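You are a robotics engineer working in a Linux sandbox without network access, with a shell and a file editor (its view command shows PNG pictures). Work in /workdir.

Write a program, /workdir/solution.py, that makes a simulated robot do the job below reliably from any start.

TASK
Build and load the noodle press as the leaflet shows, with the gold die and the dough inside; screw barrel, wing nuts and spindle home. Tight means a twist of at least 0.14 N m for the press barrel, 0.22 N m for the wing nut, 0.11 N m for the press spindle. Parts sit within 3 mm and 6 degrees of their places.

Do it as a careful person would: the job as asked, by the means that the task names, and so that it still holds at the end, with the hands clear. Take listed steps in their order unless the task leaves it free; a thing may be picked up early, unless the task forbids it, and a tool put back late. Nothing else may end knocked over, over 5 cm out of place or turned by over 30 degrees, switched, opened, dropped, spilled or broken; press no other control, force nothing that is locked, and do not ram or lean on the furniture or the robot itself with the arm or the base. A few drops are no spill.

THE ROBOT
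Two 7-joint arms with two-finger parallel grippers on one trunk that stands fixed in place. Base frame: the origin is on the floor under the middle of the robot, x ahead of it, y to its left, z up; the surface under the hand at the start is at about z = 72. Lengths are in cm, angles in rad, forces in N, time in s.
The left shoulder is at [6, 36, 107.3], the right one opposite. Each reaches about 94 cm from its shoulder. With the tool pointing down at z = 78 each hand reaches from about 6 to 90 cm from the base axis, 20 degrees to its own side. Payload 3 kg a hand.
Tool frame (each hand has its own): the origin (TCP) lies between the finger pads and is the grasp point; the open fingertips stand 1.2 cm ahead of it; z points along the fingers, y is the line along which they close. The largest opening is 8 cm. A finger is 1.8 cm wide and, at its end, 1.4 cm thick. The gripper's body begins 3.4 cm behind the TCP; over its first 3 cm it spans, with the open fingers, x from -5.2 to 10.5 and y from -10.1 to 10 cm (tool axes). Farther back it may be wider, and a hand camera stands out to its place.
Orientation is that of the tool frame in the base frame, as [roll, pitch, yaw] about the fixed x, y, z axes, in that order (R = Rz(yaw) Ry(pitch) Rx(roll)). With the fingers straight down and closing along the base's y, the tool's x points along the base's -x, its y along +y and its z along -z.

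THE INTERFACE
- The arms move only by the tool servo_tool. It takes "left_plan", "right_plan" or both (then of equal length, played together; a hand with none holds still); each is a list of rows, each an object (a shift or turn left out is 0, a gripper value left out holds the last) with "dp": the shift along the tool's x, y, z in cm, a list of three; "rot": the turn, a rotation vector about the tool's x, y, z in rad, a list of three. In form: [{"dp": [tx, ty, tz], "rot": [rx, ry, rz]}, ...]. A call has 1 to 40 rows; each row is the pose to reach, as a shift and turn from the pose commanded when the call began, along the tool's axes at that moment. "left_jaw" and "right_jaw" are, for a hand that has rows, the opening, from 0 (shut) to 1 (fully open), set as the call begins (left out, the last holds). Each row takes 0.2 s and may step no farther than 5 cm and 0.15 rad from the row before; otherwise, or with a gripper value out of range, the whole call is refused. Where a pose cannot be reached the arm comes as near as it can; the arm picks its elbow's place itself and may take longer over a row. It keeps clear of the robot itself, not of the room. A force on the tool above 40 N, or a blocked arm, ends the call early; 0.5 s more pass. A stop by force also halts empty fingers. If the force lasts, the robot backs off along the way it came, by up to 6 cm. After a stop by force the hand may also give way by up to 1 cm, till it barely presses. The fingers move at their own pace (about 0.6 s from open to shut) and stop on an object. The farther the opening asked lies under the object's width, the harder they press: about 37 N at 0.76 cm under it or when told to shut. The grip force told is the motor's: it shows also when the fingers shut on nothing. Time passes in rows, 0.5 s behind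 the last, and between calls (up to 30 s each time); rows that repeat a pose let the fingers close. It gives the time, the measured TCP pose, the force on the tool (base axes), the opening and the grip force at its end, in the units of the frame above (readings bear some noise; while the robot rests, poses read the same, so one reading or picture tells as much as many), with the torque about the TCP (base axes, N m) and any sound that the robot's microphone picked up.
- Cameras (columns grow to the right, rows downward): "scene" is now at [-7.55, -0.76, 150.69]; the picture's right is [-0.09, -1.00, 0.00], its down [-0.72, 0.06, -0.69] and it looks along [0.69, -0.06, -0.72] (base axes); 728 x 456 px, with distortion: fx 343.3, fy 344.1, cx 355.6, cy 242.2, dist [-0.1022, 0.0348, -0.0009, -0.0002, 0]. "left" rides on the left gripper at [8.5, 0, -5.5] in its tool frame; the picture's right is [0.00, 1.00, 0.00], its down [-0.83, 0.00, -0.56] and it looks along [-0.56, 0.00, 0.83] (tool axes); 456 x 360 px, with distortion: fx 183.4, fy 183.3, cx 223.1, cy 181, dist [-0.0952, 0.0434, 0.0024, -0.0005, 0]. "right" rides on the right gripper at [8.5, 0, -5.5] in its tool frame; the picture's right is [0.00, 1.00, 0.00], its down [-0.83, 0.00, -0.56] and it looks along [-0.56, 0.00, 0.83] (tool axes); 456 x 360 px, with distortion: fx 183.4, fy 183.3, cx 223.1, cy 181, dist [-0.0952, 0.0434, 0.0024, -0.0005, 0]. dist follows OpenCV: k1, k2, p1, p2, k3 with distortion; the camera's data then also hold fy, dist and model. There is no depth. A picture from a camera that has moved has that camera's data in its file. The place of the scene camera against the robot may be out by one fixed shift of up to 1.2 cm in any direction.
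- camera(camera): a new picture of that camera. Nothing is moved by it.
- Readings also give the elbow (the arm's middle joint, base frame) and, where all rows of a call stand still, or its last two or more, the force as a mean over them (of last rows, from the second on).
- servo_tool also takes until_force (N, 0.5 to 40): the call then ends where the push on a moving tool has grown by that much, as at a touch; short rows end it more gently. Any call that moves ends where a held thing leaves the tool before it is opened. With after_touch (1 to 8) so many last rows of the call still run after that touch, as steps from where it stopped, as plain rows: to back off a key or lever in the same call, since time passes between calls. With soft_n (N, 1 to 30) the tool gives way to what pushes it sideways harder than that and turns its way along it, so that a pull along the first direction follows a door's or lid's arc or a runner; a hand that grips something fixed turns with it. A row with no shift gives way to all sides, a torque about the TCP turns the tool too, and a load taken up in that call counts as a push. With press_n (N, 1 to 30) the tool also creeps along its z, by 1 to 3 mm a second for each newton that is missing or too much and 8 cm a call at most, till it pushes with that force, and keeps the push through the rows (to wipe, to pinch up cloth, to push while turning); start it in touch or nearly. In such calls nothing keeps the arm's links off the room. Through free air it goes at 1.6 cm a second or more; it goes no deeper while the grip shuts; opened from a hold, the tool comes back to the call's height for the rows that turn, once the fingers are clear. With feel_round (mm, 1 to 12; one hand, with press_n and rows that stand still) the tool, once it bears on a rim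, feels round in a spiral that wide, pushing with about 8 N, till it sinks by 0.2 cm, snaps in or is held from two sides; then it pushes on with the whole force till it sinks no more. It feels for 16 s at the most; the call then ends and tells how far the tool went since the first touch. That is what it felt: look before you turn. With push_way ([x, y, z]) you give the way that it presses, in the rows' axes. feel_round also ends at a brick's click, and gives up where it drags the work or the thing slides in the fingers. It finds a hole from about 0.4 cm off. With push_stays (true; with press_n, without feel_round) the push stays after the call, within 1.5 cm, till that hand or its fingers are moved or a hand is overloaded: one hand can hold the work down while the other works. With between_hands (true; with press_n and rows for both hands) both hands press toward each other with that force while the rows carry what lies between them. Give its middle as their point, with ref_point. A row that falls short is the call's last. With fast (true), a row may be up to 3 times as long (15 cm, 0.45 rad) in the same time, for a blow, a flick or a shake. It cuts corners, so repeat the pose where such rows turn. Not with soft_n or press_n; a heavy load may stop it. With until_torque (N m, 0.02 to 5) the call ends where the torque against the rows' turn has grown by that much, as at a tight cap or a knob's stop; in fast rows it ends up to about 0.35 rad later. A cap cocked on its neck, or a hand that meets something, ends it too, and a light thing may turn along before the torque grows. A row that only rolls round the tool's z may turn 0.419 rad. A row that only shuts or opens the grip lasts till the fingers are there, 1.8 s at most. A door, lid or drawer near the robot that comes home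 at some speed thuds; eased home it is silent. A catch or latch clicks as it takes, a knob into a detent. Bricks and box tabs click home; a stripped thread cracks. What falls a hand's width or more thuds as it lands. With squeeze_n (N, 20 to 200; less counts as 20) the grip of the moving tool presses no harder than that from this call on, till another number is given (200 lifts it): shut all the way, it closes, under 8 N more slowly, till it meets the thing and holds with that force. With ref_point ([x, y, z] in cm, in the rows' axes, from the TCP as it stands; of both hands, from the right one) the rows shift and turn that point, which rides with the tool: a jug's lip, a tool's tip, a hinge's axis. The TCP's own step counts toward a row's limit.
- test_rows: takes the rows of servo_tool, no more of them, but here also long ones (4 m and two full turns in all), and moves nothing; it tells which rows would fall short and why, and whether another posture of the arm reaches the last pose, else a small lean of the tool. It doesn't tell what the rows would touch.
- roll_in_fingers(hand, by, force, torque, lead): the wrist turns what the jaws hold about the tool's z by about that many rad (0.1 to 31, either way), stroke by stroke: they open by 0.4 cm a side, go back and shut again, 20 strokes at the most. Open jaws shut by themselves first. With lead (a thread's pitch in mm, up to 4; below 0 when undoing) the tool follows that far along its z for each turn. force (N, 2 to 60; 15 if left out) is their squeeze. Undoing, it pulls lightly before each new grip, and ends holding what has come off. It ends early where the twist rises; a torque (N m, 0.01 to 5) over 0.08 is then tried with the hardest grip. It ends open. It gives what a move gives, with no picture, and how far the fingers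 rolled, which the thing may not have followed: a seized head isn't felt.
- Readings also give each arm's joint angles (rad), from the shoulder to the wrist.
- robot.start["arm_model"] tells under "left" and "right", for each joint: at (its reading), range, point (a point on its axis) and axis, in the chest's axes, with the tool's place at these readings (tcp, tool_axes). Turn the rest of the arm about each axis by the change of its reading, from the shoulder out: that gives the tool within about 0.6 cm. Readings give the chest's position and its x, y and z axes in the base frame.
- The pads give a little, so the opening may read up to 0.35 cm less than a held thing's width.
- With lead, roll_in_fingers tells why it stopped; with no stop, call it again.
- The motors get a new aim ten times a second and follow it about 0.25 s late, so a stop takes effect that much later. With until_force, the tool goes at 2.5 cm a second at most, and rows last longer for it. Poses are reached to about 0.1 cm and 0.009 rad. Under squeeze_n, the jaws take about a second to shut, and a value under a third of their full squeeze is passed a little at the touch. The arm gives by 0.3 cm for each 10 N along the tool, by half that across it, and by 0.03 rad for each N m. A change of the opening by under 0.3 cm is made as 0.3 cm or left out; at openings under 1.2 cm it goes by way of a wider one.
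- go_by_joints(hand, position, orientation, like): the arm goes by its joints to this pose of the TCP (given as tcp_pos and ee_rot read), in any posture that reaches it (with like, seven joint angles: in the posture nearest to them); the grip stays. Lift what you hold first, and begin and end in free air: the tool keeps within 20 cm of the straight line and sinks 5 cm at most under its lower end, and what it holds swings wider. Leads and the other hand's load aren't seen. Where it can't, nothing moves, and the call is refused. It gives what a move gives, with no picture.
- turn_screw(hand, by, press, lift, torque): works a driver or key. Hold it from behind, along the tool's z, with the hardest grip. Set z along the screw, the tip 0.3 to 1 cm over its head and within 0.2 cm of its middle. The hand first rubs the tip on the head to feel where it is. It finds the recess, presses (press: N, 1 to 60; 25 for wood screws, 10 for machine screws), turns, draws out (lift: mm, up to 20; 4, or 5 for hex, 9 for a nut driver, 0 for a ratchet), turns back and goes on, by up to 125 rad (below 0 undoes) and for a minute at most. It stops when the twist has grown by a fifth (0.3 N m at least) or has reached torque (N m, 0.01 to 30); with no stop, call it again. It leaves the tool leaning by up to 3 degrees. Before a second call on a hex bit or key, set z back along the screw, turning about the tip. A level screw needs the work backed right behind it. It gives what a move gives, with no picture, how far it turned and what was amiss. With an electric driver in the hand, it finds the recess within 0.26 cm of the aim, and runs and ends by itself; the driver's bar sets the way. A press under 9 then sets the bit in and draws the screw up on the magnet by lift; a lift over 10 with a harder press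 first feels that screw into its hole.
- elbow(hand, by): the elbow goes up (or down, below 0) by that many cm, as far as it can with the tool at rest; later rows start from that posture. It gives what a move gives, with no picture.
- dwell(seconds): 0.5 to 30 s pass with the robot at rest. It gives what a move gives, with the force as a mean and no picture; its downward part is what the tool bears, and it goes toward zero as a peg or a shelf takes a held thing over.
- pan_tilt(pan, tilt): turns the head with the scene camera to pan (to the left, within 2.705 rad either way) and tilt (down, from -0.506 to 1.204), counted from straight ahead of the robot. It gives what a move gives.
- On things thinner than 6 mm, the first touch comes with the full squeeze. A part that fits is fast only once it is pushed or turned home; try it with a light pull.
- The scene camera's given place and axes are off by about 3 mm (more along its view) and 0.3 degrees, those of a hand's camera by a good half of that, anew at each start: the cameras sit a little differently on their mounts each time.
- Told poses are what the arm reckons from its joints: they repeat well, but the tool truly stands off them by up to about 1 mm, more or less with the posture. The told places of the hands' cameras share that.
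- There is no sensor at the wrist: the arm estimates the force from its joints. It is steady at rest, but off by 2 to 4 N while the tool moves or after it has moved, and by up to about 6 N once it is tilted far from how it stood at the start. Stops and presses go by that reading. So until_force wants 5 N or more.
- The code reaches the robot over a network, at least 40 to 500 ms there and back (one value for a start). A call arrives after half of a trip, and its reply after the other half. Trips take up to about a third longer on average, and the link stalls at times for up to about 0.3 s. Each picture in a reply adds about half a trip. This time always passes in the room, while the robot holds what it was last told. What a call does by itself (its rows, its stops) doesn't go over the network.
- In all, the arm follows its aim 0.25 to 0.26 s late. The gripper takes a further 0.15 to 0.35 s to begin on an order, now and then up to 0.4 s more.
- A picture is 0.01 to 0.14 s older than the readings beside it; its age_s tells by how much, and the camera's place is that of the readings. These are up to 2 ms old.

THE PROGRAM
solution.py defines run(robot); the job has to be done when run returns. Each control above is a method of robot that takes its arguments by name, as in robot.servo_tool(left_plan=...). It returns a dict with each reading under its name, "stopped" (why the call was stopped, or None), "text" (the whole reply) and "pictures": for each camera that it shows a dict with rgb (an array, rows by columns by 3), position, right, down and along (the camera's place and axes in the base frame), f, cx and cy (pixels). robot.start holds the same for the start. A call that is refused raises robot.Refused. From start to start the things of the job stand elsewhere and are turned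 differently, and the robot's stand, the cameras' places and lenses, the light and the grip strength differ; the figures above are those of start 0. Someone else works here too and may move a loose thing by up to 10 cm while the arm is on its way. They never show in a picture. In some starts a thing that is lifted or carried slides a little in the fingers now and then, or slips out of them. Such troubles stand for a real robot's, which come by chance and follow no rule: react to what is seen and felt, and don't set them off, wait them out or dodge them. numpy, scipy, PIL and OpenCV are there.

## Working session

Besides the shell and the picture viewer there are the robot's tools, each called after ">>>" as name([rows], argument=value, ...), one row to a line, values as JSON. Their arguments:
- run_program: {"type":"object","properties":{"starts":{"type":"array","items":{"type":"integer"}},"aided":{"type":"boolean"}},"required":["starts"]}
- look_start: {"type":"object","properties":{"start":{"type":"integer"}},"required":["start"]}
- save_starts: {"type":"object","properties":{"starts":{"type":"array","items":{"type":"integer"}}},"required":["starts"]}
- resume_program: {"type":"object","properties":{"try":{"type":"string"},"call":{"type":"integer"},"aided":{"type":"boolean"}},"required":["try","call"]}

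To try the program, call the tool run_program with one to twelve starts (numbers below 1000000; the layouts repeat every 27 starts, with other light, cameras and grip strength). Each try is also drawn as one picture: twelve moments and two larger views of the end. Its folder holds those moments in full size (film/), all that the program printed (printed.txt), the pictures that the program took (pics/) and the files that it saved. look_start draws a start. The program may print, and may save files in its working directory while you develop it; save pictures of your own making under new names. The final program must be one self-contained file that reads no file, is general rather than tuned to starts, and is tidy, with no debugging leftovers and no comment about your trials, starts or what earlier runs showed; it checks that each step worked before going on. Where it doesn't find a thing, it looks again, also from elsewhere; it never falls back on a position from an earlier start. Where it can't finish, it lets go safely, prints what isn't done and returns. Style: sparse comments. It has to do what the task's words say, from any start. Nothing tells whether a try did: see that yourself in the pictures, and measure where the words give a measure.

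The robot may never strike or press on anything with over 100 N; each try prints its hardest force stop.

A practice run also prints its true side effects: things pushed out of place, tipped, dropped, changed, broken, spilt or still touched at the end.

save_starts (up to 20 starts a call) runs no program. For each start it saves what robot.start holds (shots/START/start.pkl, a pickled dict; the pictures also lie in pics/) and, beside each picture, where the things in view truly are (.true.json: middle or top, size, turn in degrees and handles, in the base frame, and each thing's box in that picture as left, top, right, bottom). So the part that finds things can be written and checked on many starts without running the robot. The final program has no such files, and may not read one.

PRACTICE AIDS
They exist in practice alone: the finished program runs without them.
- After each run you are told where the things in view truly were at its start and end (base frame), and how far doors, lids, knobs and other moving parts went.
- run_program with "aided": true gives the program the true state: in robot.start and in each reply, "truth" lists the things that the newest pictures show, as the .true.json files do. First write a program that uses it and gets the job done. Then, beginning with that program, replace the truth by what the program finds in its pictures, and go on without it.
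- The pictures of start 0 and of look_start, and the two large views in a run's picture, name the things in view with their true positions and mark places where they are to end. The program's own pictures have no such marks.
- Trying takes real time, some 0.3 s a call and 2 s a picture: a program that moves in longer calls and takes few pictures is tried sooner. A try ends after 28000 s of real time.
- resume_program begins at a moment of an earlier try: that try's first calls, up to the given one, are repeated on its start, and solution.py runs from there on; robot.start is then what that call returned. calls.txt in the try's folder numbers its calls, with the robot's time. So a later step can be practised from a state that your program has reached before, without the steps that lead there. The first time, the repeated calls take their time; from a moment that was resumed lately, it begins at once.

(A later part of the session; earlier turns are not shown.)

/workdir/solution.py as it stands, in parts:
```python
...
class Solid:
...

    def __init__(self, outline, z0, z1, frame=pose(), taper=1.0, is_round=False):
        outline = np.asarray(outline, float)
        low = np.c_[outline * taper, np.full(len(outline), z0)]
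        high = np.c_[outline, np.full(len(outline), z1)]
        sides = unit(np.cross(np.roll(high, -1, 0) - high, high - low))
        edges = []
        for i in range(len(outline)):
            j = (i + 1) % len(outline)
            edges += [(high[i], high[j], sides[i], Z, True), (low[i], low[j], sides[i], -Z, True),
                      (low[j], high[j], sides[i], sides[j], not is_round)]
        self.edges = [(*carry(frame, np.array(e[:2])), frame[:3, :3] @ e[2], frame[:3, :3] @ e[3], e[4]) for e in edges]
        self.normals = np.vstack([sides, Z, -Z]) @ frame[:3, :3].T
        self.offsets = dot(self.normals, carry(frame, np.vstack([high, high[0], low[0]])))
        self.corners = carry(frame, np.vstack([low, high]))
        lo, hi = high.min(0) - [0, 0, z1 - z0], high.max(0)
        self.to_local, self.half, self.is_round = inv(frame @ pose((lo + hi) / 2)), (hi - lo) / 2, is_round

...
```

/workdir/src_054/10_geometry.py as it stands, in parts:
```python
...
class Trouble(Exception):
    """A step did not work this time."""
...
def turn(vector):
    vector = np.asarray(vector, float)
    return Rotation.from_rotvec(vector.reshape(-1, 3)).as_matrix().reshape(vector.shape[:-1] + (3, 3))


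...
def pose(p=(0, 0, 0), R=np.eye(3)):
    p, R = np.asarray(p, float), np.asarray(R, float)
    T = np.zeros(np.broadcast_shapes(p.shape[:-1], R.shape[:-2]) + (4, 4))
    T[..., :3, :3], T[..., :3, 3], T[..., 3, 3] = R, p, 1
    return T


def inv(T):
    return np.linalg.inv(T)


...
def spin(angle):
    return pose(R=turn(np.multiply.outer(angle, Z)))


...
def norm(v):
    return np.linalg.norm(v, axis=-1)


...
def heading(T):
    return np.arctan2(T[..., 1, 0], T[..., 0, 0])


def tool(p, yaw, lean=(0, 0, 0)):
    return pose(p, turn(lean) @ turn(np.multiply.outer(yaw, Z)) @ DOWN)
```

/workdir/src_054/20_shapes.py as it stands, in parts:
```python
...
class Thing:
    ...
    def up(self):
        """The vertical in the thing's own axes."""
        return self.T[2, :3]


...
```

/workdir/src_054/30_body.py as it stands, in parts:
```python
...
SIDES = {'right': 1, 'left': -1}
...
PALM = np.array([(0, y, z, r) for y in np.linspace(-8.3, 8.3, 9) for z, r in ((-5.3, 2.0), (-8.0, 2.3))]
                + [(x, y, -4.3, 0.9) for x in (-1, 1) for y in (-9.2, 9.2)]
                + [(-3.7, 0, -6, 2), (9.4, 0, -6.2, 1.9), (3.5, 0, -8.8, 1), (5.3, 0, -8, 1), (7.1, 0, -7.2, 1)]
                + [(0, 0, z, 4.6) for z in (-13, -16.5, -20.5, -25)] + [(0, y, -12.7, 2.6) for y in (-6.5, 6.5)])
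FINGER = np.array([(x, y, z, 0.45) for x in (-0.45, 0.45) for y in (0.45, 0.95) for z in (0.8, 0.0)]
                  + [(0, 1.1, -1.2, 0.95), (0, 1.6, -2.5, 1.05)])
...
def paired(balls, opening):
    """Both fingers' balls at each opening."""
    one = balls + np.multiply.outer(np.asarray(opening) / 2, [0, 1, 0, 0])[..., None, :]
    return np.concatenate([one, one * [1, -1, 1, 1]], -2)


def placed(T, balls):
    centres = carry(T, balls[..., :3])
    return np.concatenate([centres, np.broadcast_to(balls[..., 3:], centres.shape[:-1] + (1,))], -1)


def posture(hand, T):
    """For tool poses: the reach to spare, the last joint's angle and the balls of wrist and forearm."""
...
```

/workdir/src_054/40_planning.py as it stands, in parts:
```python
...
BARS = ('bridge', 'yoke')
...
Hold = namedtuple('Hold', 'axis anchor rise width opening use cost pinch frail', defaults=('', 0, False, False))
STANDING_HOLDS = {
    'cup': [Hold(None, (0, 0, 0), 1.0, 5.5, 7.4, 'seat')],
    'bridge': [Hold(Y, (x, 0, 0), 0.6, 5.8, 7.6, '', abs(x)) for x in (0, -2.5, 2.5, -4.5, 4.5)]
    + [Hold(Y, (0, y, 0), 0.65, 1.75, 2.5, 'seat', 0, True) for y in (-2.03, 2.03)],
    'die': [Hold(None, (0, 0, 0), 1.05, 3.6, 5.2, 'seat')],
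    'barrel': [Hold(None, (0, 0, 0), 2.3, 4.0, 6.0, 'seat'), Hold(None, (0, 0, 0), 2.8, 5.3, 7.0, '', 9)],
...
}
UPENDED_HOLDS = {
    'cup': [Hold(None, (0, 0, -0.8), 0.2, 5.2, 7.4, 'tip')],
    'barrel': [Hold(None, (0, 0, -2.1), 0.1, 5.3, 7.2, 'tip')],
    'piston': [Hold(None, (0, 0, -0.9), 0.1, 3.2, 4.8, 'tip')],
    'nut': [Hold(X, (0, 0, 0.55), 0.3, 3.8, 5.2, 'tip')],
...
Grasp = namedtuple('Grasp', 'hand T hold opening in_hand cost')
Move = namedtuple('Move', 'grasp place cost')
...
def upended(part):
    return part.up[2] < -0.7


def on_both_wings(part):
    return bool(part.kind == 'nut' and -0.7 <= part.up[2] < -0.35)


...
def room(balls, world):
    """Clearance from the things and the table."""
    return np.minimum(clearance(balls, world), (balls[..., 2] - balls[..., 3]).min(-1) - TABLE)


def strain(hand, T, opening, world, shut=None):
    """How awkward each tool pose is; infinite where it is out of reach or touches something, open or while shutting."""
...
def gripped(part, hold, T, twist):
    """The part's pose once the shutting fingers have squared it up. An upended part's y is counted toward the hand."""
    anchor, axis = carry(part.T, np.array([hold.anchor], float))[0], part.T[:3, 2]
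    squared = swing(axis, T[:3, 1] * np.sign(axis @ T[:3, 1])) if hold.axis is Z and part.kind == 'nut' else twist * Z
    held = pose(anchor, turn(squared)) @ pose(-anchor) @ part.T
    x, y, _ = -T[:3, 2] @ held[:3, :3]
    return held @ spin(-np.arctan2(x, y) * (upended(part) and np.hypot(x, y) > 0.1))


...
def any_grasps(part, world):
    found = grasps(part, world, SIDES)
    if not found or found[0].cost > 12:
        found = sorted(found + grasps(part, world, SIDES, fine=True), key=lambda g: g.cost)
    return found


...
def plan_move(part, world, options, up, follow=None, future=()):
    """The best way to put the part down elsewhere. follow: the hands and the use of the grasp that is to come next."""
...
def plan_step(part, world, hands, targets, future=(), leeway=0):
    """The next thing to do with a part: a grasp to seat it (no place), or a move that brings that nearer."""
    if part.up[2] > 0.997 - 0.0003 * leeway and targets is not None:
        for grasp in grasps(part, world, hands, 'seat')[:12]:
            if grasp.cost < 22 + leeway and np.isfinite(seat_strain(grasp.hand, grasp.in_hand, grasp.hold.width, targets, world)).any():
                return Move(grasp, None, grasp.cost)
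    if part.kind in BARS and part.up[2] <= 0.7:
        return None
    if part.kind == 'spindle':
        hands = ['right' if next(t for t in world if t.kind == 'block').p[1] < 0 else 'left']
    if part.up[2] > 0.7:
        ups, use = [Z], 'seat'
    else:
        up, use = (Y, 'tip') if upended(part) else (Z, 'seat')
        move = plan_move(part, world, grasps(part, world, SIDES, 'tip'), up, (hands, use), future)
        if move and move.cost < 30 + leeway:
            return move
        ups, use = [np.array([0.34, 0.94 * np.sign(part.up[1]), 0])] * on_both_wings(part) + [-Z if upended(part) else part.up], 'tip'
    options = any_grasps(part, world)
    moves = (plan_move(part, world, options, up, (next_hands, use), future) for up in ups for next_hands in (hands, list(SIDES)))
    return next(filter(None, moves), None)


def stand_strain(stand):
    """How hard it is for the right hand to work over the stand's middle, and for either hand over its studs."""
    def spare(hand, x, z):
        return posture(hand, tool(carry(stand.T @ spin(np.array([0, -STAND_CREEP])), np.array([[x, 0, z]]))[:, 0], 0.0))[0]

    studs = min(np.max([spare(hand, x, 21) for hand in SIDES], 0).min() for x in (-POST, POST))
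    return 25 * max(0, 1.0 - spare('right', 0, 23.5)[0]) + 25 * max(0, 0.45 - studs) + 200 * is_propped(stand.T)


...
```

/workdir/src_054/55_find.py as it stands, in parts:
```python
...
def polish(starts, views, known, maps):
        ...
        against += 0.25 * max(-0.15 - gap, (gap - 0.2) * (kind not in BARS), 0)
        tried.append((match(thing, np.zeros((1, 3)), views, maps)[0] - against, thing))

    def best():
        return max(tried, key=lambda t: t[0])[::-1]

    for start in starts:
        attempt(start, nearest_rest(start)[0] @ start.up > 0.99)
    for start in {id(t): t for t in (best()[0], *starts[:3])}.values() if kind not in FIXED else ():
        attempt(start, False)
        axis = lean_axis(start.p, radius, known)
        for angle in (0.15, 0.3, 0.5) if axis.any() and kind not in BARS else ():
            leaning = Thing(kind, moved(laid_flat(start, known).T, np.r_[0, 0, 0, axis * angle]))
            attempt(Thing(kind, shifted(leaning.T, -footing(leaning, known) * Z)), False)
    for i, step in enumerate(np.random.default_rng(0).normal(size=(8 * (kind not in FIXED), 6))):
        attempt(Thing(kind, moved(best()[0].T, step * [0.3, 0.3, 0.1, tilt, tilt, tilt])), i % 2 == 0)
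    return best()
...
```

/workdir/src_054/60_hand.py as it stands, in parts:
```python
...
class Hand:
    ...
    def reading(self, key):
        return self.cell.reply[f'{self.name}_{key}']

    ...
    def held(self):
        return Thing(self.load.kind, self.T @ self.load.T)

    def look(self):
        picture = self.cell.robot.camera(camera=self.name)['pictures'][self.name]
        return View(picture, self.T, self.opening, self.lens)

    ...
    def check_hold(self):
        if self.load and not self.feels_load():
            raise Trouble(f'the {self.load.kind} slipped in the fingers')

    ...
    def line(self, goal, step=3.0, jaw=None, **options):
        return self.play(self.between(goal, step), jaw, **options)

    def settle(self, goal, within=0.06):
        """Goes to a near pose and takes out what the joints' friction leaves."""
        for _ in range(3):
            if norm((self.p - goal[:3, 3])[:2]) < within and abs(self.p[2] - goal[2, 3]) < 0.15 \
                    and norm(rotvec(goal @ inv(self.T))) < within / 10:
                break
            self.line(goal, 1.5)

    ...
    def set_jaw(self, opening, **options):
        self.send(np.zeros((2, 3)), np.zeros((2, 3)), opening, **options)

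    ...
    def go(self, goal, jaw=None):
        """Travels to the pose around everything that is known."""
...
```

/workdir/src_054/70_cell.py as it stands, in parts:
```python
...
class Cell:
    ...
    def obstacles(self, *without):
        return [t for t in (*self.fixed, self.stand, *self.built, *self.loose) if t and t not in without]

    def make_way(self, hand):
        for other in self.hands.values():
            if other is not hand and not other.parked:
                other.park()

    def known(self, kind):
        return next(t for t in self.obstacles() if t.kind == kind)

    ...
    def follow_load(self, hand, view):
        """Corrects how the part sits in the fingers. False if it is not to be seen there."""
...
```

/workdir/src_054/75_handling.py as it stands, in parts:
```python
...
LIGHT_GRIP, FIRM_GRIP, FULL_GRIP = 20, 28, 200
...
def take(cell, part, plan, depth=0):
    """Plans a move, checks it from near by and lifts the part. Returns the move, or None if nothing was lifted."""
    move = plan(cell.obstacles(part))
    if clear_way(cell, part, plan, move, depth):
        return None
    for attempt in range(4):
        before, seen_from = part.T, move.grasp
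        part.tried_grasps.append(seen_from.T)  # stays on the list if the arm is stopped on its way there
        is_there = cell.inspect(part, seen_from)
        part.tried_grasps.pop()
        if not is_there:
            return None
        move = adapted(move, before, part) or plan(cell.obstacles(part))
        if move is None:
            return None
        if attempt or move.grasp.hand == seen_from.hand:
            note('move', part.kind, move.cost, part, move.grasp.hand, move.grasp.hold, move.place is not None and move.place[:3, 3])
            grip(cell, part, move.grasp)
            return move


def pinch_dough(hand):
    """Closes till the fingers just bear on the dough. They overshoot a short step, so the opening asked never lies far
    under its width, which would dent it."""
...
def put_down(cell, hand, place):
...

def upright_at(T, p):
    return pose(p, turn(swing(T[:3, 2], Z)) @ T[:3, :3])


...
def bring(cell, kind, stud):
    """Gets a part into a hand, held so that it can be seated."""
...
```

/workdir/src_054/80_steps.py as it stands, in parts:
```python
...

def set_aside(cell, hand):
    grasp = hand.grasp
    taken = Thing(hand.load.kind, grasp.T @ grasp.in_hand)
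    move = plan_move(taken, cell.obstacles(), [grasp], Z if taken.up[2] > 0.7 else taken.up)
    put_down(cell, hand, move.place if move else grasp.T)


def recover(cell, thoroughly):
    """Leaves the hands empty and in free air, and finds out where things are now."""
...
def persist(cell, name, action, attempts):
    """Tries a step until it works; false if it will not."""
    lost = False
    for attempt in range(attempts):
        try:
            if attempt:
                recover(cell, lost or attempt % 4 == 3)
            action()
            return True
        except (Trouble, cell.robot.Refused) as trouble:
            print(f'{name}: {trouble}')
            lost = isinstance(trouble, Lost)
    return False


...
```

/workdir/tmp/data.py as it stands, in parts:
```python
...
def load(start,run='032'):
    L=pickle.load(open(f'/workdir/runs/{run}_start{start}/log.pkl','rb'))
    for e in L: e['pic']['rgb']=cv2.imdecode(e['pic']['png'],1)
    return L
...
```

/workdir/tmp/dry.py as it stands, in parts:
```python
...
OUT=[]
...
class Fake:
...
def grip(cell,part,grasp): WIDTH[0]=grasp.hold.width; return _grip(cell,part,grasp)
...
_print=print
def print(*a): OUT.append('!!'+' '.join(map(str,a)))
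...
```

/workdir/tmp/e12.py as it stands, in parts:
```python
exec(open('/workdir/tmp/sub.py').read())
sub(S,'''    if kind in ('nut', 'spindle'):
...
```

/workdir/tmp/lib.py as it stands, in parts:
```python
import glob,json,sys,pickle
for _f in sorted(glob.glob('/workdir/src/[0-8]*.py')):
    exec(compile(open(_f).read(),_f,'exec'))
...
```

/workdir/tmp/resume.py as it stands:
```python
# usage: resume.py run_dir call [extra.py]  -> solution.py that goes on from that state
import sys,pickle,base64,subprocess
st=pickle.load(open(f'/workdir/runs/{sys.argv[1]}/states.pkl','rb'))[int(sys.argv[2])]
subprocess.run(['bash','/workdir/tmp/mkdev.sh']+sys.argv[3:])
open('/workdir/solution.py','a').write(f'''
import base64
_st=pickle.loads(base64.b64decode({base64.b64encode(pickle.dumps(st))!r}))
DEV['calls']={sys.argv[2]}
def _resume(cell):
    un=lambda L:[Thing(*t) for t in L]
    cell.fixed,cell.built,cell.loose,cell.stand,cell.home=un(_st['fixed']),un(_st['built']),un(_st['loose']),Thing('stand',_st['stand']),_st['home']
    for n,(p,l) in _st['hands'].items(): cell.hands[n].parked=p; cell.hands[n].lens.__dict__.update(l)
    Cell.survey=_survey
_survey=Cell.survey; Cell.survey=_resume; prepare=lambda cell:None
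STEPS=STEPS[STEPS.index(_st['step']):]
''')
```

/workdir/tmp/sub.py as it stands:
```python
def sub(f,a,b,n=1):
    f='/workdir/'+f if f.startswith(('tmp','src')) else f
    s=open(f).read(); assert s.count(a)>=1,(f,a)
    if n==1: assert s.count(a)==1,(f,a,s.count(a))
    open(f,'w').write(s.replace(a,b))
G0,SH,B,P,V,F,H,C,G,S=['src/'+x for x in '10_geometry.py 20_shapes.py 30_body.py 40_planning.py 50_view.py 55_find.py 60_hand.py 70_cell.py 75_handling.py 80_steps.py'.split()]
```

```bash
cd /workdir; cat > tmp/e13.py <<'EOF'
exec(open('/workdir/tmp/sub.py').read())
sub(P,'''UPENDED_HOLDS = {
    'cup': [Hold(None, (0, 0, -0.8), 0.2, 5.2, 7.4, 'tip')],
''','''UPENDED_HOLDS = {
    'cup': [Hold(None, (0, 0, -0.8), 0.2, 5.2, 7.4, 'tip')],
    'bridge': [Hold(Y, (x, 0, -0.3), 0.45, 5.8, 7.6, '', abs(x)) for x in (-2.5, 2.5, 0, -4.5, 4.5)],
''')
sub(P,'''def on_both_wings(part):''','''def overturned_bar(part):
    return part.kind in BARS and part.up[2] <= 0.7


def on_both_wings(part):''')
sub(P,"(upended(part) and np.hypot(x, y) > 0.1))","(upended(part) and part.kind not in BARS and np.hypot(x, y) > 0.1))")
sub(P,'''    if part.kind in BARS and part.up[2] <= 0.7:
        return None
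    if part.kind == 'spindle':''','''    if overturned_bar(part):
        return next((Move(grasp, None, grasp.cost) for grasp in any_grasps(part, world)), None)
    if part.kind == 'spindle':''')
sub(P,'''def stand_strain(stand):''','''def backed(T, by):
    return T @ pose(-by * Z)


def plan_handover(bar, giver, opening, taker, world):
    """Plans for the other hand to take a held bar by its upper face. Returns the hold and both hands' poses."""
    giving = placed(inv(bar.T), np.vstack([PALM, paired(FINGER, opening)]))
    places = np.array(list(itertools.product((60, 64, 68), range(-18, 19, 6), (90, 94, 98, 102))), float)
    leans = np.outer([0.8, 1.2, np.pi / 2], SIDES[taker] * X)
    meetings = tool(places[:, None, None], np.arange(24)[:, None] * np.pi / 12, leans).reshape(-1, 4, 4)
    options, best, least = [], None, np.inf
    for hold, flip in itertools.product([h for h in STANDING_HOLDS[bar.kind] if not h.pinch], (0, np.pi)):
        G = tool(np.add(hold.anchor, hold.rise * Z), flip)
        taking = placed(G, np.vstack([PALM, paired(FINGER, hold.opening)]))
        gap = (norm(taking[:, None, :3] - giving[:, :3]) - taking[:, 3:] - giving[:, 3]).min()
        options += [(hold.cost + 4 * max(0, 2 - gap), hold, G)] * bool(gap > 0.3)
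    for cost, hold, G in sorted(options, key=lambda option: option[0])[:2]:
        giver_poses = meetings @ inv(G) @ inv(bar.T)
        cost = cost + 0.3 * (meetings[:, 2, 3] - 90) + 0.3 * np.abs(meetings[:, 0, 3] - 64)
        for hand, T in ((giver, giver_poses), (taker, meetings)):
            cost += strain(hand, T, 8.0, world) + strain(hand, backed(T, 10), 8.0, world) + 2 * np.abs(posture(hand, T)[1] + 0.6)
        cost += 10 * (3 - room(placed(meetings @ inv(G), np.c_[bar.shape.corners, np.zeros(len(bar.shape.corners))]), world)).clip(0)
        if cost.min() < least:
            best, least = (hold, giver_poses[cost.argmin()], meetings[cost.argmin()]), cost.min()
    if best is None:
        raise Trouble(f'the {bar.kind} cannot be turned over')
    return best


def stand_strain(stand):''')
sub(C,"if other is not hand and not other.parked:","if other is not hand and not other.parked and not other.load:")
sub(G,'''            grip(cell, part, move.grasp)
            return move
''','''            grip(cell, part, move.grasp)
            if not overturned_bar(part):
                return move
            set_aside(cell, hand_over(cell, cell.hands[move.grasp.hand]))
            return None
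''')
sub(G,"Returns the move, or None if nothing was lifted.","Returns the move, or None if no part is in the hand.")
old='''def set_aside(cell, hand):
    grasp = hand.grasp
    taken = Thing(hand.load.kind, grasp.T @ grasp.in_hand)
    move = plan_move(taken, cell.obstacles(), [grasp], Z if taken.up[2] > 0.7 else taken.up)
    put_down(cell, hand, move.place if move else grasp.T)


'''
sub(S,old,'')
sub(G,'''def upright_at(T, p):''',old+'''def hand_over(cell, giver):
    """Passes an overturned bar to the other hand, which then holds it the right way up. Returns that hand."""
    taker, bar = next(hand for hand in cell.hands.values() if hand is not giver), giver.load
    hold, giving, taking = plan_handover(bar, giver.name, giver.grasp.opening, taker.name, cell.obstacles())
    note('handover', bar.kind, 0, None, hold, giving[:3, 3], giving[:3, 2], giving[:3, 0], taking[:3, 3], taking[:3, 2], taking[:3, 0])
    giver.go(giving)
    cell.follow_load(giver, giver.look())
    taking = giver.T @ giver.load.T @ inv(bar.T) @ inv(giving) @ taking
    taker.go(backed(taking, 10), hold.opening)
    taker.settle(backed(taking, 10), 0.1)
    if not taker.line(taking, 0.5, until_force=15):
        taker.set_jaw(0, squeeze_n=FULL_GRIP)
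    note('taken', bar.kind, taker.opening, None, taker.p - taking[:3, 3], taker.reading('contact_force'), giver.reading('contact_force'))
    if abs(taker.opening - hold.width) > 0.5:
        taker.set_jaw(hold.opening)
        taker.line(backed(taker.T, 10))
        raise Trouble(f'the other hand did not get the {bar.kind}')
    in_hand, taken_from = inv(taker.T) @ giver.held.T, giver.grasp.T @ giver.grasp.in_hand
    upright = pose(taken_from[:3, 3] + 0.5 * Z) @ spin(heading(taken_from))
    taker.load, taker.grasp = Thing(bar.kind, in_hand), Grasp(taker.name, upright @ inv(in_hand), hold, hold.opening, in_hand, 0)
    giver.load = None
    giver.set_jaw(giver.grasp.opening)
    giver.line(backed(giver.T, 10))
    taker.check_hold()
    return taker


def upright_at(T, p):''')
sub(F,'''    for start in {id(t): t for t in''','''    if kind == 'bridge':  # it looks much the same from below
        starts = [Thing(kind, best()[0].T @ pose(-0.65 * Z, turn(np.pi * X))), *starts]
        attempt(starts[0], True)
    for start in {id(t): t for t in''')
sub(S,'''    lost = False
    for attempt in range(attempts):
        try:
            if attempt:
                recover(cell, lost or attempt % 4 == 3)
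            action()
            return True
        except (Trouble, cell.robot.Refused) as trouble:
            print(f'{name}: {trouble}')
            lost = isinstance(trouble, Lost)
    return False
''','''    lost, troubles = False, []
    for attempt in range(attempts):
        try:
            if attempt:
                recover(cell, lost or attempt % 4 == 3)
            action()
            return True
        except (Trouble, cell.robot.Refused) as trouble:
            print(f'{name}: {trouble}')
            lost = isinstance(trouble, Lost)
            troubles.append(str(trouble))
            if troubles.count(troubles[-1]) > (2 if 'not tight' in troubles[-1] else 7):
                break
    return False
''')
EOF
python3 tmp/e13.py; sed -i 's/prepare=lambda cell:None/_prep=prepare; prepare=lambda cell,f:cell.stand or cell.survey()/' tmp/resume.py
cat > tmp/t44.py <<'EOF'
exec(open('/workdir/tmp/dry.py').read().split("if __name__")[0])
import pickle
st=pickle.load(open('/workdir/runs/054_start142/states.pkl','rb'))[201]
_note=note
def note(tag,kind,value,thing=None,*more):
    _note(tag,kind,value,thing,*more)
    if tag in('handover','taken'): OUT.append('\n%s %s\n'%(tag,more))
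for case in range(6):
    un=lambda L:[Thing(k,T.copy()) for k,T in L]
    r=Fake(); cell=Cell(r); OUT.clear()
    cell.fixed,cell.built,cell.loose,cell.stand,cell.home=un(st['fixed']),un(st['built']),un(st['loose']),Thing('stand',st['stand']),st['home']
    kind='bridge' if case<4 else 'yoke'
    b=cell.known(kind)
    if case==1: b.T=pose([66,2,73.4])@spin(0.4)@pose(R=turn(np.pi*X))
    if case==2: b.T=pose([76,6.3,74.1])@spin(-1.1)@pose(R=turn(np.pi*X))
    if case==3: b.T=pose([76,-30,73.4])@spin(0.1)@pose(R=turn(np.pi*X)); cell.known('yoke').T=pose([65,4,73.2])@spin(1.6)
    if case==4: b.T=pose([66,-31,74.1])@spin(2.3)@pose(R=turn(np.pi/2*X))
    if case==5: b.T=pose([66,2,74.1])@spin(0.5)@pose(R=turn(np.pi/2*X))
    t0=time.time()
    try: bring(cell,kind,0)
    except Exception: OUT.append(traceback.format_exc()[-700:])
    _print(case,'%.1fs'%(time.time()-t0),' '.join(OUT),'\n')
EOF
python3 tmp/t44.py
```

```text
0 4.7s DRAG ('left', array([85.3, 12.2, 74.9]), array([ 0.4, -0.3, -0.9]), array([85.3, 12.2, 74.9]), array([77.6, 14.4, 74.9])) [80.7  9.1 72.6] 121 bridge(81,9):l24>(68,6) bridge(68,6):r0 

1 3.7s bridge(66,2):r1 
handover (Hold(axis=array([0., 1., 0.]), anchor=(-4.5, 0, 0), rise=0.6, width=5.8, opening=7.6, use='', cost=4.5, pinch=False, frail=False), array([59.5, 10.7, 90. ]), array([-0.2,  1. ,  0. ]), array([-1. , -0.2, -0. ]), array([64., 12., 90.]), array([ 0., -1., -0.]), array([-1.,  0.,  0.]))
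 
taken (array([ 0., -0.,  0.]), [0, 0, 0], [0, 0, 0])
 bridge(66,8):r0 

2 4.2s bridge(76,6):l7 
handover (Hold(axis=array([0., 1., 0.]), anchor=(-4.5, 0, 0), rise=0.6, width=5.8, opening=7.6, use='', cost=4.5, pinch=False, frail=False), array([68.5, 19.6, 90. ]), array([ 0., -1., -0.]), array([-1.,  0.,  0.]), array([64., 18., 90.]), array([ 0.,  1., -0.]), array([-1.,  0.,  0.]))
 
taken (array([-0.,  0.,  0.]), [0, 0, 0], [0, 0, 0])
 bridge(66,8):r0 

3 5.4s bridge(76,-30):r0 
handover (Hold(axis=array([0., 1., 0.]), anchor=(-4.5, 0, 0), rise=0.6, width=5.8, opening=7.6, use='', cost=4.5, pinch=False, frail=False), array([59.7, -1.4, 91.2]), array([-0.,  1.,  0.]), array([-1. , -0. ,  0.3]), array([64.,  0., 90.]), array([ 0., -1., -0.]), array([-1. , -0. ,  0.3]))
 
taken (array([ 0., -0.,  0.]), [0, 0, 0], [0, 0, 0])
 reach-12.9 reach-13.3 reach-13.6 reach-13.6 reach-13.3 reach-12.9 bridge(76,-30):r0 

4 1.3s yoke(66,-31):r1 
handover (Hold(axis=array([0., 1., 0.]), anchor=(-7, 0, 0), rise=0.8, width=3.0, opening=4.6, use='', cost=7, pinch=False, frail=False), array([57. , -6. , 88.8]), array([ 0.3,  0.7, -0.7]), array([-1. ,  0.2, -0.2]), array([64., -6., 90.]), array([ 0. , -0.7, -0.7]), array([-1. ,  0.2, -0.2]))
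 
taken (array([-0., -0., -0.]), [0, 0, 0], [0, 0, 0])
 Traceback (most recent call last):
  File "/workdir/tmp/t44.py", line 20, in <module>
    try: bring(cell,kind,0)
         ~~~~~^^^^^^^^^^^^^
  File "/workdir/src/75_handling.py", line 218, in bring
    move = take(cell, part, lambda world: plan_step(part, world, hands, targets, used_places, 10 * moves))
  File "/workdir/src/75_handling.py", line 42, in take
    set_aside(cell, hand_over(cell, cell.hands[move.grasp.hand]))
                    ~~~~~~~~~^^^^^^^^^^^^^^^^^^^^^^^^^^^^^^^^^^^
  File "/workdir/src/75_handling.py", line 152, in hand_over
    raise Trouble(f'the other hand did not get the {bar.kind}')
Trouble: the other hand did not get the yoke
 

5 2.0s yoke(66,2):r1 
handover (Hold(axis=array([0., 1., 0.]), anchor=(-7, 0, 0), rise=0.8, width=3.0, opening=4.6, use='', cost=7, pinch=False, frail=False), array([57. , -6. , 88.8]), array([ 0.3,  0.7, -0.7]), array([-1. ,  0.2, -0.2]), array([64., -6., 90.]), array([ 0. , -0.7, -0.7]), array([-1. ,  0.2, -0.2]))
 
taken (array([ 0.,  0., -0.]), [0, 0, 0], [0, 0, 0])
 Traceback (most recent call last):
  File "/workdir/tmp/t44.py", line 20, in <module>
    try: bring(cell,kind,0)
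         ~~~~~^^^^^^^^^^^^^
  File "/workdir/src/75_handling.py", line 218, in bring
    move = take(cell, part, lambda world: plan_step(part, world, hands, targets, used_places, 10 * moves))
  File "/workdir/src/75_handling.py", line 42, in take
    set_aside(cell, hand_over(cell, cell.hands[move.grasp.hand]))
                    ~~~~~~~~~^^^^^^^^^^^^^^^^^^^^^^^^^^^^^^^^^^^
  File "/workdir/src/75_handling.py", line 152, in hand_over
    raise Trouble(f'the other hand did not get the {bar.kind}')
Trouble: the other hand did not get the yoke
 
```

```bash
cd /workdir; python3 - <<'EOF'
exec(open('/workdir/tmp/sub.py').read())
sub(P,"5.8, 7.6, '', abs(x)) for x in (-2.5, 2.5, 0, -4.5, 4.5)]","5.8, 7.6, '', abs(abs(x) - 2.5)) for x in (-2.5, 2.5, 0, -4.5, 4.5)]")
EOF
python3 tmp/resume.py 054_start142 201; echo 'STEPS=STEPS[:1]' >> solution.py
```

```text
(no output)
```

>>> resume_program(try="054_start142", call=201, aided=true)

```text
start 142: the program ran to its end; ended at 570 s after 68 calls; force stops 0; side effects: none; picture: runs/055_start142/film.png
truly, at the start (base frame, cm): press bridge middle [82.0, 13.5, 74.6], turned -90.0 degrees; round-hole die middle [62.7, -3.7, 73.1], turned 148.0 degrees; noodle cup middle [63.5, -40.7, 74.3], turned 12.0 degrees; noodle dough roll middle [58.5, -31.3, 74.2], turned -34.0 degrees; piston middle [56.6, -19.7, 73.8], turned -100.0 degrees; press yoke middle [65.3, 4.1, 73.2], turned 101.0 degrees; press barrel middle [84.8, -24.1, 75.5], turned 6.0 degrees; wing nut middle [89.7, -9.3, 72.8], turned -167.0 degrees; wing nut middle [56.5, 8.1, 72.8], turned 170.0 degrees; press spindle middle [75.6, -37.4, 74.5], turned 77.0 degrees; ribbon die middle [64.0, 17.0, 73.1], turned -90.0 degrees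; press stand middle [77.5, -8.0, 81.7], turned -90.0 degrees; noodle press kit board middle [73.0, -8.0, 73.7], turned -90.0 degrees
truly, at the end (base frame, cm): press bridge middle [74.2, -8.4, 80.0], turned 75.0 degrees; round-hole die middle [62.7, -3.7, 73.1], turned 148.0 degrees; noodle cup middle [74.2, -8.5, 75.4], turned 67.0 degrees; noodle dough roll middle [60.4, -15.5, 74.2], turned -24.0 degrees; piston middle [56.6, -19.7, 73.8], turned -100.0 degrees; press yoke middle [67.0, -31.5, 73.2], turned 135.0 degrees; press barrel middle [84.8, -24.1, 75.5], turned 6.0 degrees; wing nut middle [63.1, -50.6, 72.8], turned -31.0 degrees; wing nut middle [56.5, 8.1, 72.8], turned 170.0 degrees; press spindle middle [74.7, -48.3, 73.9], turned 3.0 degrees; pasta roller crank middle [26.9, -84.9, 88.2], turned to -0.0 degrees (shut 0.0, open 360.0)
truly, parts that move: pasta roller crank turns from 0 (shut) to 360 (open) degrees: -0 at the start, -0 to -0 on the way, -0 at the end
The press is built and loaded.
end at 569 s
```

```bash
cd /workdir; cut -c1-260 runs/055_start142/log.txt | grep -v 'elbow'
```

```text
== bridge at call 201
 406 #201 v-1 both bridge 0.00
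 414 #205 v1 doubt bridge 0.90 [84.55  5.81 74.  ] t177 y-90.7 ERR [-0.05  0.01 -0.1 ] t177 y-91
 420 #207 v2 drag bridge 0.94 [84.56  5.71 74.06] t177 y-90.8 ERR [-0.04 -0.09 -0.04] t177 y-91
 425 #209 v2 hook bridge 0.62 [-0.2, 1.9, 2.7]
 426 #210 v2 hooked bridge 0.41 [83.41 12.54 75.76] [4.2, -0.4, 4.9]
 428 #211 v2 hooked bridge 0.28 [81.43 13.06 75.63] [4.2, -2.4, 3.5]
 429 #212 v2 hooked bridge 0.19 [79.57 13.33 75.54] [5.7, -5.5, 5.1]
 431 #213 v2 hooked bridge 0.10 [77.66 13.48 75.45] [7.4, -12.2, 6.0]
   > ['left hand out of reach, approached as far as the arm can: row 1']
 438 #219 v4 closely bridge 0.86 [78.47  6.3  74.03] t178 y-79.1 ERR [-0.03 -0.1  -0.07] t179 y-79
 446 #222 v5 look bridge 0.94 [78.5   6.3  74.05] t178 y-79.1 ERR [ 0.   -0.1  -0.05] t179 y-79
 448 #224 v6 both bridge 0.90 [78.5   6.29 74.04] t178 y-79.1 ERR [ 0.   -0.11 -0.06] t179 y-79 1.08 0.99
 448 #224 v6 move bridge 5.12 [78.5   6.29 74.04] t178 y-79.1 left hold((0, 0, -0.3), 5.8, '') False
 456 #227 v6 grip bridge 5.79 24.00 [-0.05 -0.02 -0.1 ]
 457 #228 v6 handover bridge 0.00 hold((-4.5, 0, 0), 5.8, '') [59.49 -4.75 90.  ] [-0.58 -0.81 -0.  ] [-0.81  0.58 -0.  ] [64. -6. 90.] [ 0.  1. -0.] [-1.  0.  0.]
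   > ['left hand out of reach, approached as far as the arm can: row 1']
 467 #231 v7 held bridge 0.80 [59.54 -5.52 90.06] t90 y-180.0 ERR [-0.06 -0.12  0.06] t90 y-179 78.00 [-0.05 -0.04  0.09] 0.84
 471 #232 v7 unwind right 0.00 [2.053, -1.506, -1.89, 2.004, 0.311, 0.716, -0.496]
 488 #237 v7 taken bridge 5.79 [ 0.01  0.01 -0.01] [3.8, 0.8, -2.7] [1.7, -0.8, 0.6]
   > ['right hand out of reach, approached as far as the arm can: row 1']
 510 #248 v8 look bridge 1.06 [ 70.75 -24.14  73.3 ] t0 y-29.9 ERR [-0.05  0.06 -0.1 ] t0 y150
 513 #250 v9 both bridge 1.04 [ 70.78 -24.1   73.37] t0 y-29.8 ERR [-0.02  0.1  -0.03] t0 y150 1.05 1.03
 513 #250 v9 move bridge 6.47 [ 70.78 -24.1   73.37] t0 y-29.8 right hold((0, 2.03, 0), 1.75, 'seat') False
 522 #253 v9 grip bridge 1.79 24.20 [ 0.05  0.04 -0.01]
 528 #256 v10 held bridge 0.75 [74.12 -8.34 93.83] t0 y76.1 ERR [ 0.02  0.06 -0.07] t0 y76 157.69 [-0.02  0.03  0.03] 0.96
 528 #256 v10 stand stand 0.98 [74.11 -8.41 72.6 ] t0 y-104.8 ERR [-0.09 -0.01] t0 y-105 22.64
 532 #258 v10 lower bridge 8.94 [74.1  -8.43 88.94] t0 y75.0 [-1.0, -2.6, -1.4]
   > stop: stopped in row 3 (right hand): it sank and bears again, or is held from two sides; the commanded pose is now the measured one
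 539 #259 v10 felt bridge 8.33 [74.13 -8.22 88.36] t2 y74.6 [0.02 0.23 8.33] [1.6, -1.0, -3.6]
 540 #260 v10 lower bridge 8.28 [74.14 -8.22 88.33] t2 y74.5 [0.9, -0.6, -3.5]
 550 #261 v10 felt bridge 2.12 [74.23 -8.28 82.16] t2 y75.3 [ 0.08 -0.11  2.12] [0.1, -0.7, -1.2]
 553 #263 v11 held bridge 0.76 [74.12 -8.32 93.68] t3 y75.0 ERR [ 0.02  0.08 -0.02] t3 y75 177.47 [-0.03  0.03 -0.09] 0.91
 553 #263 v11 stand stand 0.97 [74.12 -8.39 72.6 ] t0 y-104.8 ERR [-0.08  0.01] t0 y-105 22.67
 562 #265 v11 lower bridge -0.02 [74.16 -8.34 79.99] t0 y75.4 [-0.3, 1.5, 2.4]
 565 #268 v12 stand stand 0.68 [74.21 -8.28 72.66] t0 y-105.1 ERR [0.01 0.12] t0 y-105 173.22
 565 #268 v12 seated bridge 0.83 [74.21 -8.33 79.98] t0 y75.4 ERR [ 0.01  0.07 -0.02] t0 y75 [-0.   -0.05 -0.02]
!! The press is built and loaded.
```

View /workdir/runs/055_start142/film.png

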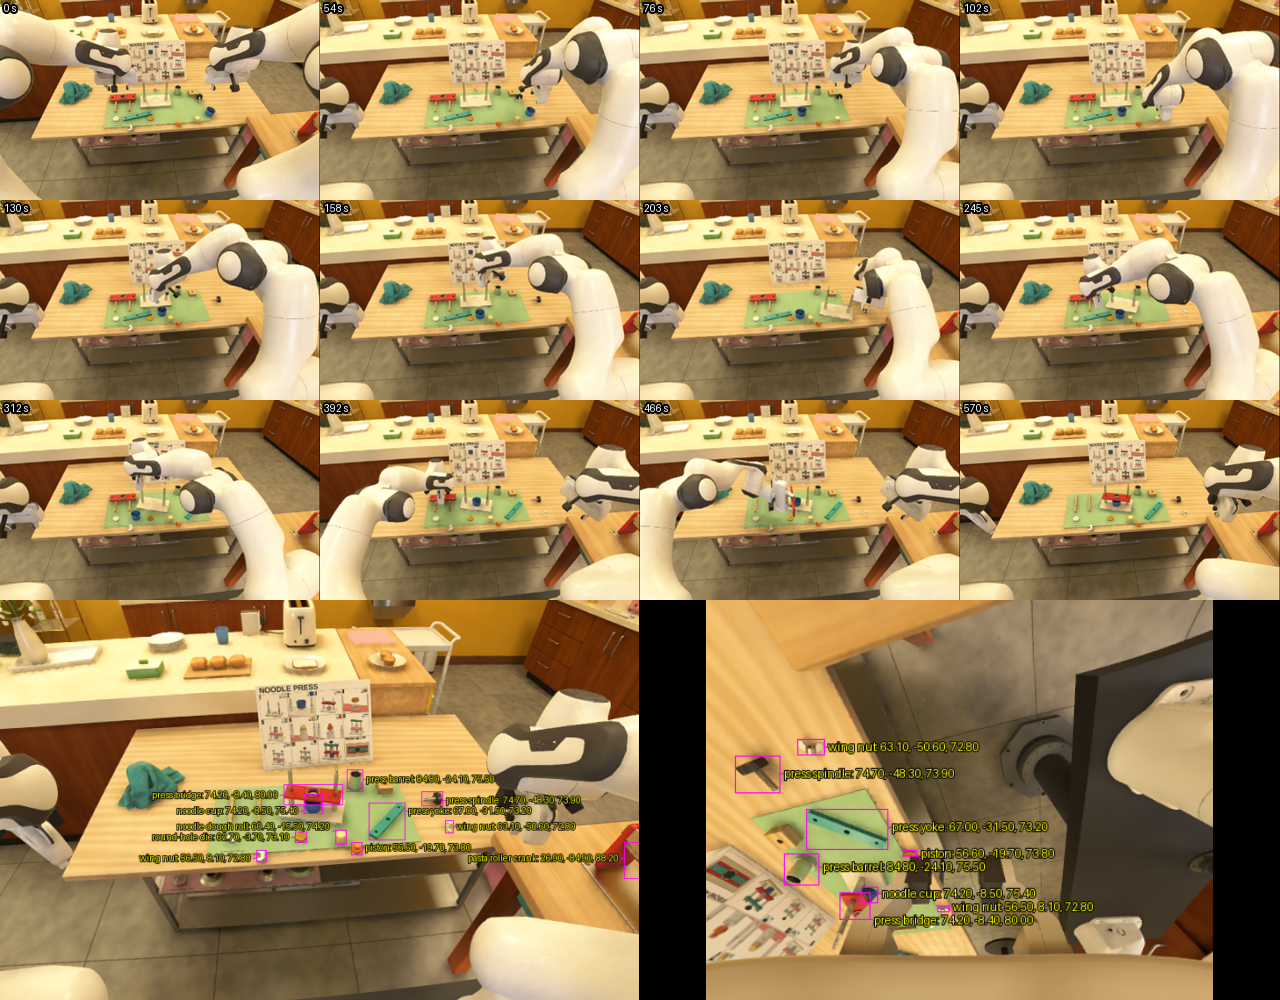

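```bash
cd /workdir; cp -r src src_055; cat > tmp/mkfinal.py <<'EOF'
import glob,re,ast,collections
text=''.join(open(f).read() for f in sorted(glob.glob('/workdir/src/[0-8]*.py')))
text=''.join(l for l in text.splitlines(True) if not l.lstrip().startswith('note('))
text=re.sub(r'\n{4,}','\n\n\n',text).rstrip()+'\n'
tree=ast.parse(text); assert 'note(' not in text
open('/workdir/solution.py','w').write(text)
uses=collections.Counter(n.id for n in ast.walk(tree) if isinstance(n,ast.Name) and isinstance(n.ctx,ast.Load))
uses.update(n.attr for n in ast.walk(tree) if isinstance(n,ast.Attribute) and isinstance(n.ctx,ast.Load))
for n in ast.walk(tree):
    if isinstance(n,(ast.FunctionDef,ast.ClassDef)) and not uses[n.name] and n.name not in('run','__init__'): print('unused def',n.name)
    if isinstance(n,ast.Attribute) and isinstance(n.ctx,ast.Store) and not uses[n.attr]: print('unused attr',n.attr)
    if isinstance(n,ast.FunctionDef):
        loads={m.id for m in ast.walk(n) if isinstance(m,ast.Name) and isinstance(m.ctx,ast.Load)}
        for m in ast.walk(n):
            name=m.id if isinstance(m,ast.Name) and isinstance(m.ctx,ast.Store) else m.arg if isinstance(m,ast.arg) else None
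            if name and name not in loads and name not in('_','self'): print('unused local',n.name,name)
for n in tree.body:
    if isinstance(n,ast.Assign):
        for m in ast.walk(n):
            if isinstance(m,ast.Name) and isinstance(m.ctx,ast.Store) and not uses[m.id]: print('unused global',m.id)
import builtins,symtable
g={}; exec(compile(text,'solution','exec'),g)
def walk(t):
    for s in t.get_symbols():
        if s.is_global() and s.is_referenced() and s.get_name() not in g and not hasattr(builtins,s.get_name()): print('undefined',t.get_name(),s.get_name())
    for c in t.get_children(): walk(c)
walk(symtable.symtable(text,'s','exec'))
print(len(text.splitlines()),'lines; longest',max(map(len,text.splitlines())),'; >140:',sum(len(l)>140 for l in text.splitlines()))
EOF
python3 tmp/mkfinal.py; grep -n '#' solution.py | grep -v '# -----' | cut -c1-190; grep -n 'open(\|truth\|pickle\|print(' solution.py | cut -c1-150; (timeout 100 python3 tmp/dryr.py 3 4 7 2 2>&1 | cut -c1-120)
```

```text
undefined top x
undefined top r
undefined top z0
undefined top z1
undefined top y
undefined top z
2321 lines; longest 142 ; >140: 2
292:    doubt = np.clip(0.9 / np.sin(np.abs(pitch).clip(0.15, 1.5)) - 0.9, 0, 4)  # a nearly straight wrist may swivel
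305:STAND_CREEP = 0.13  # how far the stand may turn along when the barrel is tightened
309:# axis: the part's axis along which the fingers close (None: across a round part); rise: the TCP above the anchor
310:# pinch: one finger goes into the part; frail: the part is only wedged, and not to be carried far
777:# log(R/G), log(G/B) and log brightness, and their spreads, once the board has been scaled to BOARD_RGB
794:# share: the part of the outline that the pictures bear out; sight: how much outline they show
894:        if thing.kind == 'nut':  # its steep faces mirror the floor and hardly stand out from it
970:# the ways a thing can rest: the vertical in its own axes, the height of its middle and the odds against that way
1012:            if thing.kind == 'stand' and {'pale', 'yellow'} & set(LOOKS[kind]):  # on the pale plate only edges tell
1116:    if kind == 'bridge':  # it looks much the same from below
1400:        if self.load:  # a repeated row keeps the arm from cutting the corner
1670:        if not self.settled and result.sight > 60:  # it may have come down on something
1694:        may_tilt = hand.load.kind not in ('die', 'dough', 'piston')  # too little of these shows to tell their tilt
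1706:# Heights above the seat: where the part first meets it, under which the part counts as in, and how deep it is led.
1707:# feel: how wide to feel round where it catches, in mm
1729:        part.tried_grasps.append(seen_from.T)  # stays on the list if the arm is stopped on its way there
1944:            if not standing(left):  # it may have rolled or toppled
2087:# turn, travel: how far the part turns and sinks at the least; rise: the TCP above it; opening, jaw: to wind back and to drive it
2094:# the half-open fingers drive a nut's wings like a fork: the wings' lag behind them as a stroke begins and ends
2134:    if kind == 'yoke':  # once over the stand, it hides it
2169:        sliding = abs(hand.opening - gripped_at) > 0.05  # the fingers ride over the part's facets
2294:            print(f'{name}: {trouble}')
2311:            print(f'the {hand.name} hand could not withdraw: {trouble}')
2321:    print('Not done: ' + ', '.join(kind for kind, _ in to_do) if to_do else 'The press is built and loaded.')
BAD 3 7 moves 10 max 10.0 shifts 1 off [ 0.  -1.8] -1deg cpu 18s | MOVED SHIFT[-0. -2.] !!preparation: there is no way t
ok 3 2 moves 19 max 22.0 shifts 2 off [-0.8 -0.7] 3deg cpu 17s | SHIFT[ 0. -8.] nut(87,-10):r22>(66,-25) SHIFT[-2.  7.] 
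```

```bash
cd /workdir; cat tmp/dryr.py; timeout 100 python3 tmp/dryr.py 3 4 7 2>&1 | cut -c1-1500
```

```text
# randomised dry run: python3 tmp/dryr.py seed0 seed1 [layouts]
import sys
_argv=sys.argv[:]
exec(open('/workdir/tmp/dry.py').read().split("if __name__=='__main__':")[0])
rng=[None]
def free(t,world):
    h=carry(t.T,t.shape.hull); return clearance(np.c_[h,np.full(len(h),0.05)][None],[w for w in world if w.kind!='board' and w is not t])[0]>0
def toss(t,world,far,turning):
    for _ in range(30):
        d=level(rng[0].uniform(0,7))*far*rng[0].uniform(0.3,1)
        n=laid_flat(Thing(t.kind,moved(t.T,np.r_[d,0,0,rng[0].normal()*turning])),world)
        if t.kind in BARS: n.T[2,3]-=footing(n,world)
        if free(n,[w for w in world if w is not t]) and 57<n.p[0]<max(86,t.p[0]): t.T=n.T; return
_put=put_down
def put_down(cell,hand,place):
    t=_put(cell,hand,place)
    if not(t.kind=='spindle' and t.up[2]>0.9): toss(t,cell.obstacles(),0.4 if standing(t) and t.kind not in BARS else 1.2,0.1)
    return t
_shift=shift_stand
def shift_stand(cell,move):
    _shift(cell,move); cell.put_stand(moved(cell.stand.T,rng[0].normal(size=6)*[0.3,0.3,0,0,0,0.04]))
_survey=Cell.survey
Cell.survey=lambda s: None if s.stand else _survey(s)
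_take=take
def take(cell,part,plan,depth=0):
    if DIST[0] and rng[0].random()<0.12 and not(part.kind=='spindle' and part.up[2]>0.9): DIST[0]-=1; toss(part,cell.obstacles(),10,1); OUT.append('MOVED')
    return _take(cell,part,plan,depth)
DIST=[0]
for seed in range(int(_argv[1]),int(_argv[2])):
  for s in (map(int,_argv[3:]) if _argv[3:] else range(27)):
    rng[0]=np.random.default_rng([seed,s]); W=layout(s); OUT.clear(); t0=time.time(); r=Fake(); DIST[0]=2
    if not any(t.kind=='die' for t in W): W.append(Thing('die',pose([64,W[0].p[1]+17,73.1])))
    for t in W:
        if t.kind not in FIXED: t.T[:2,3]+=rng[0].normal(size=2)*0.12
    try: run(r)
    except Exception as e: OUT.append('EXC '+traceback.format_exc()[-500:])
    bad=[o for o in OUT if o.startswith(('!!','EXC','REF')) and 'built and' not in o]
    costs=[float(__import__('re').search(r':[lr](\d+)',o)[1]) for o in OUT if '):' in o[:20]]
    _print('BAD' if bad else 'ok',seed,s,'moves',len(costs),'max',max(costs,default=0),'shifts',sum(o.startswith('SHIFT') for o in OUT),'off',(C[0].stand.p-C[0].home[:3,3])[:2],'%.0fdeg'%np.degrees(heading(C[0].stand.T)-heading(C[0].home)),'cpu %.0fs'%(time.time()-t0),'|',' '.join(o for o in OUT if o[0]!='[')[:1500],flush=True)
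BAD 3 7 moves 10 max 10.0 shifts 1 off [ 0.  -1.8] -1deg cpu 18s | MOVED SHIFT[-0. -2.] !!preparation: there is no way to take the nut cup(63,-40):r2>(68,-30) MOVED cup(73,-37):r1 bridge(82,13):l10>(64,-20) bridge(66,-20):r0 die(63,-4):r1 barrel(85,-24):r5 dough(59,-31):r0 piston(57,-20):r1>(63,-21) piston(63,-21):r2 yoke(65,4):r0 !!nut: there is no way to take the nut !!nut: there is no way to take the nut !!nut: there is no way to take the nut !!nut: there is no way to take the nut !!nut: there is no way to take the nut !!nut: there is no way to take the nut !!nut: there is no way to take the nut !!nut: there is no way to take the nut !!Not done: nut, nut, spindle
```

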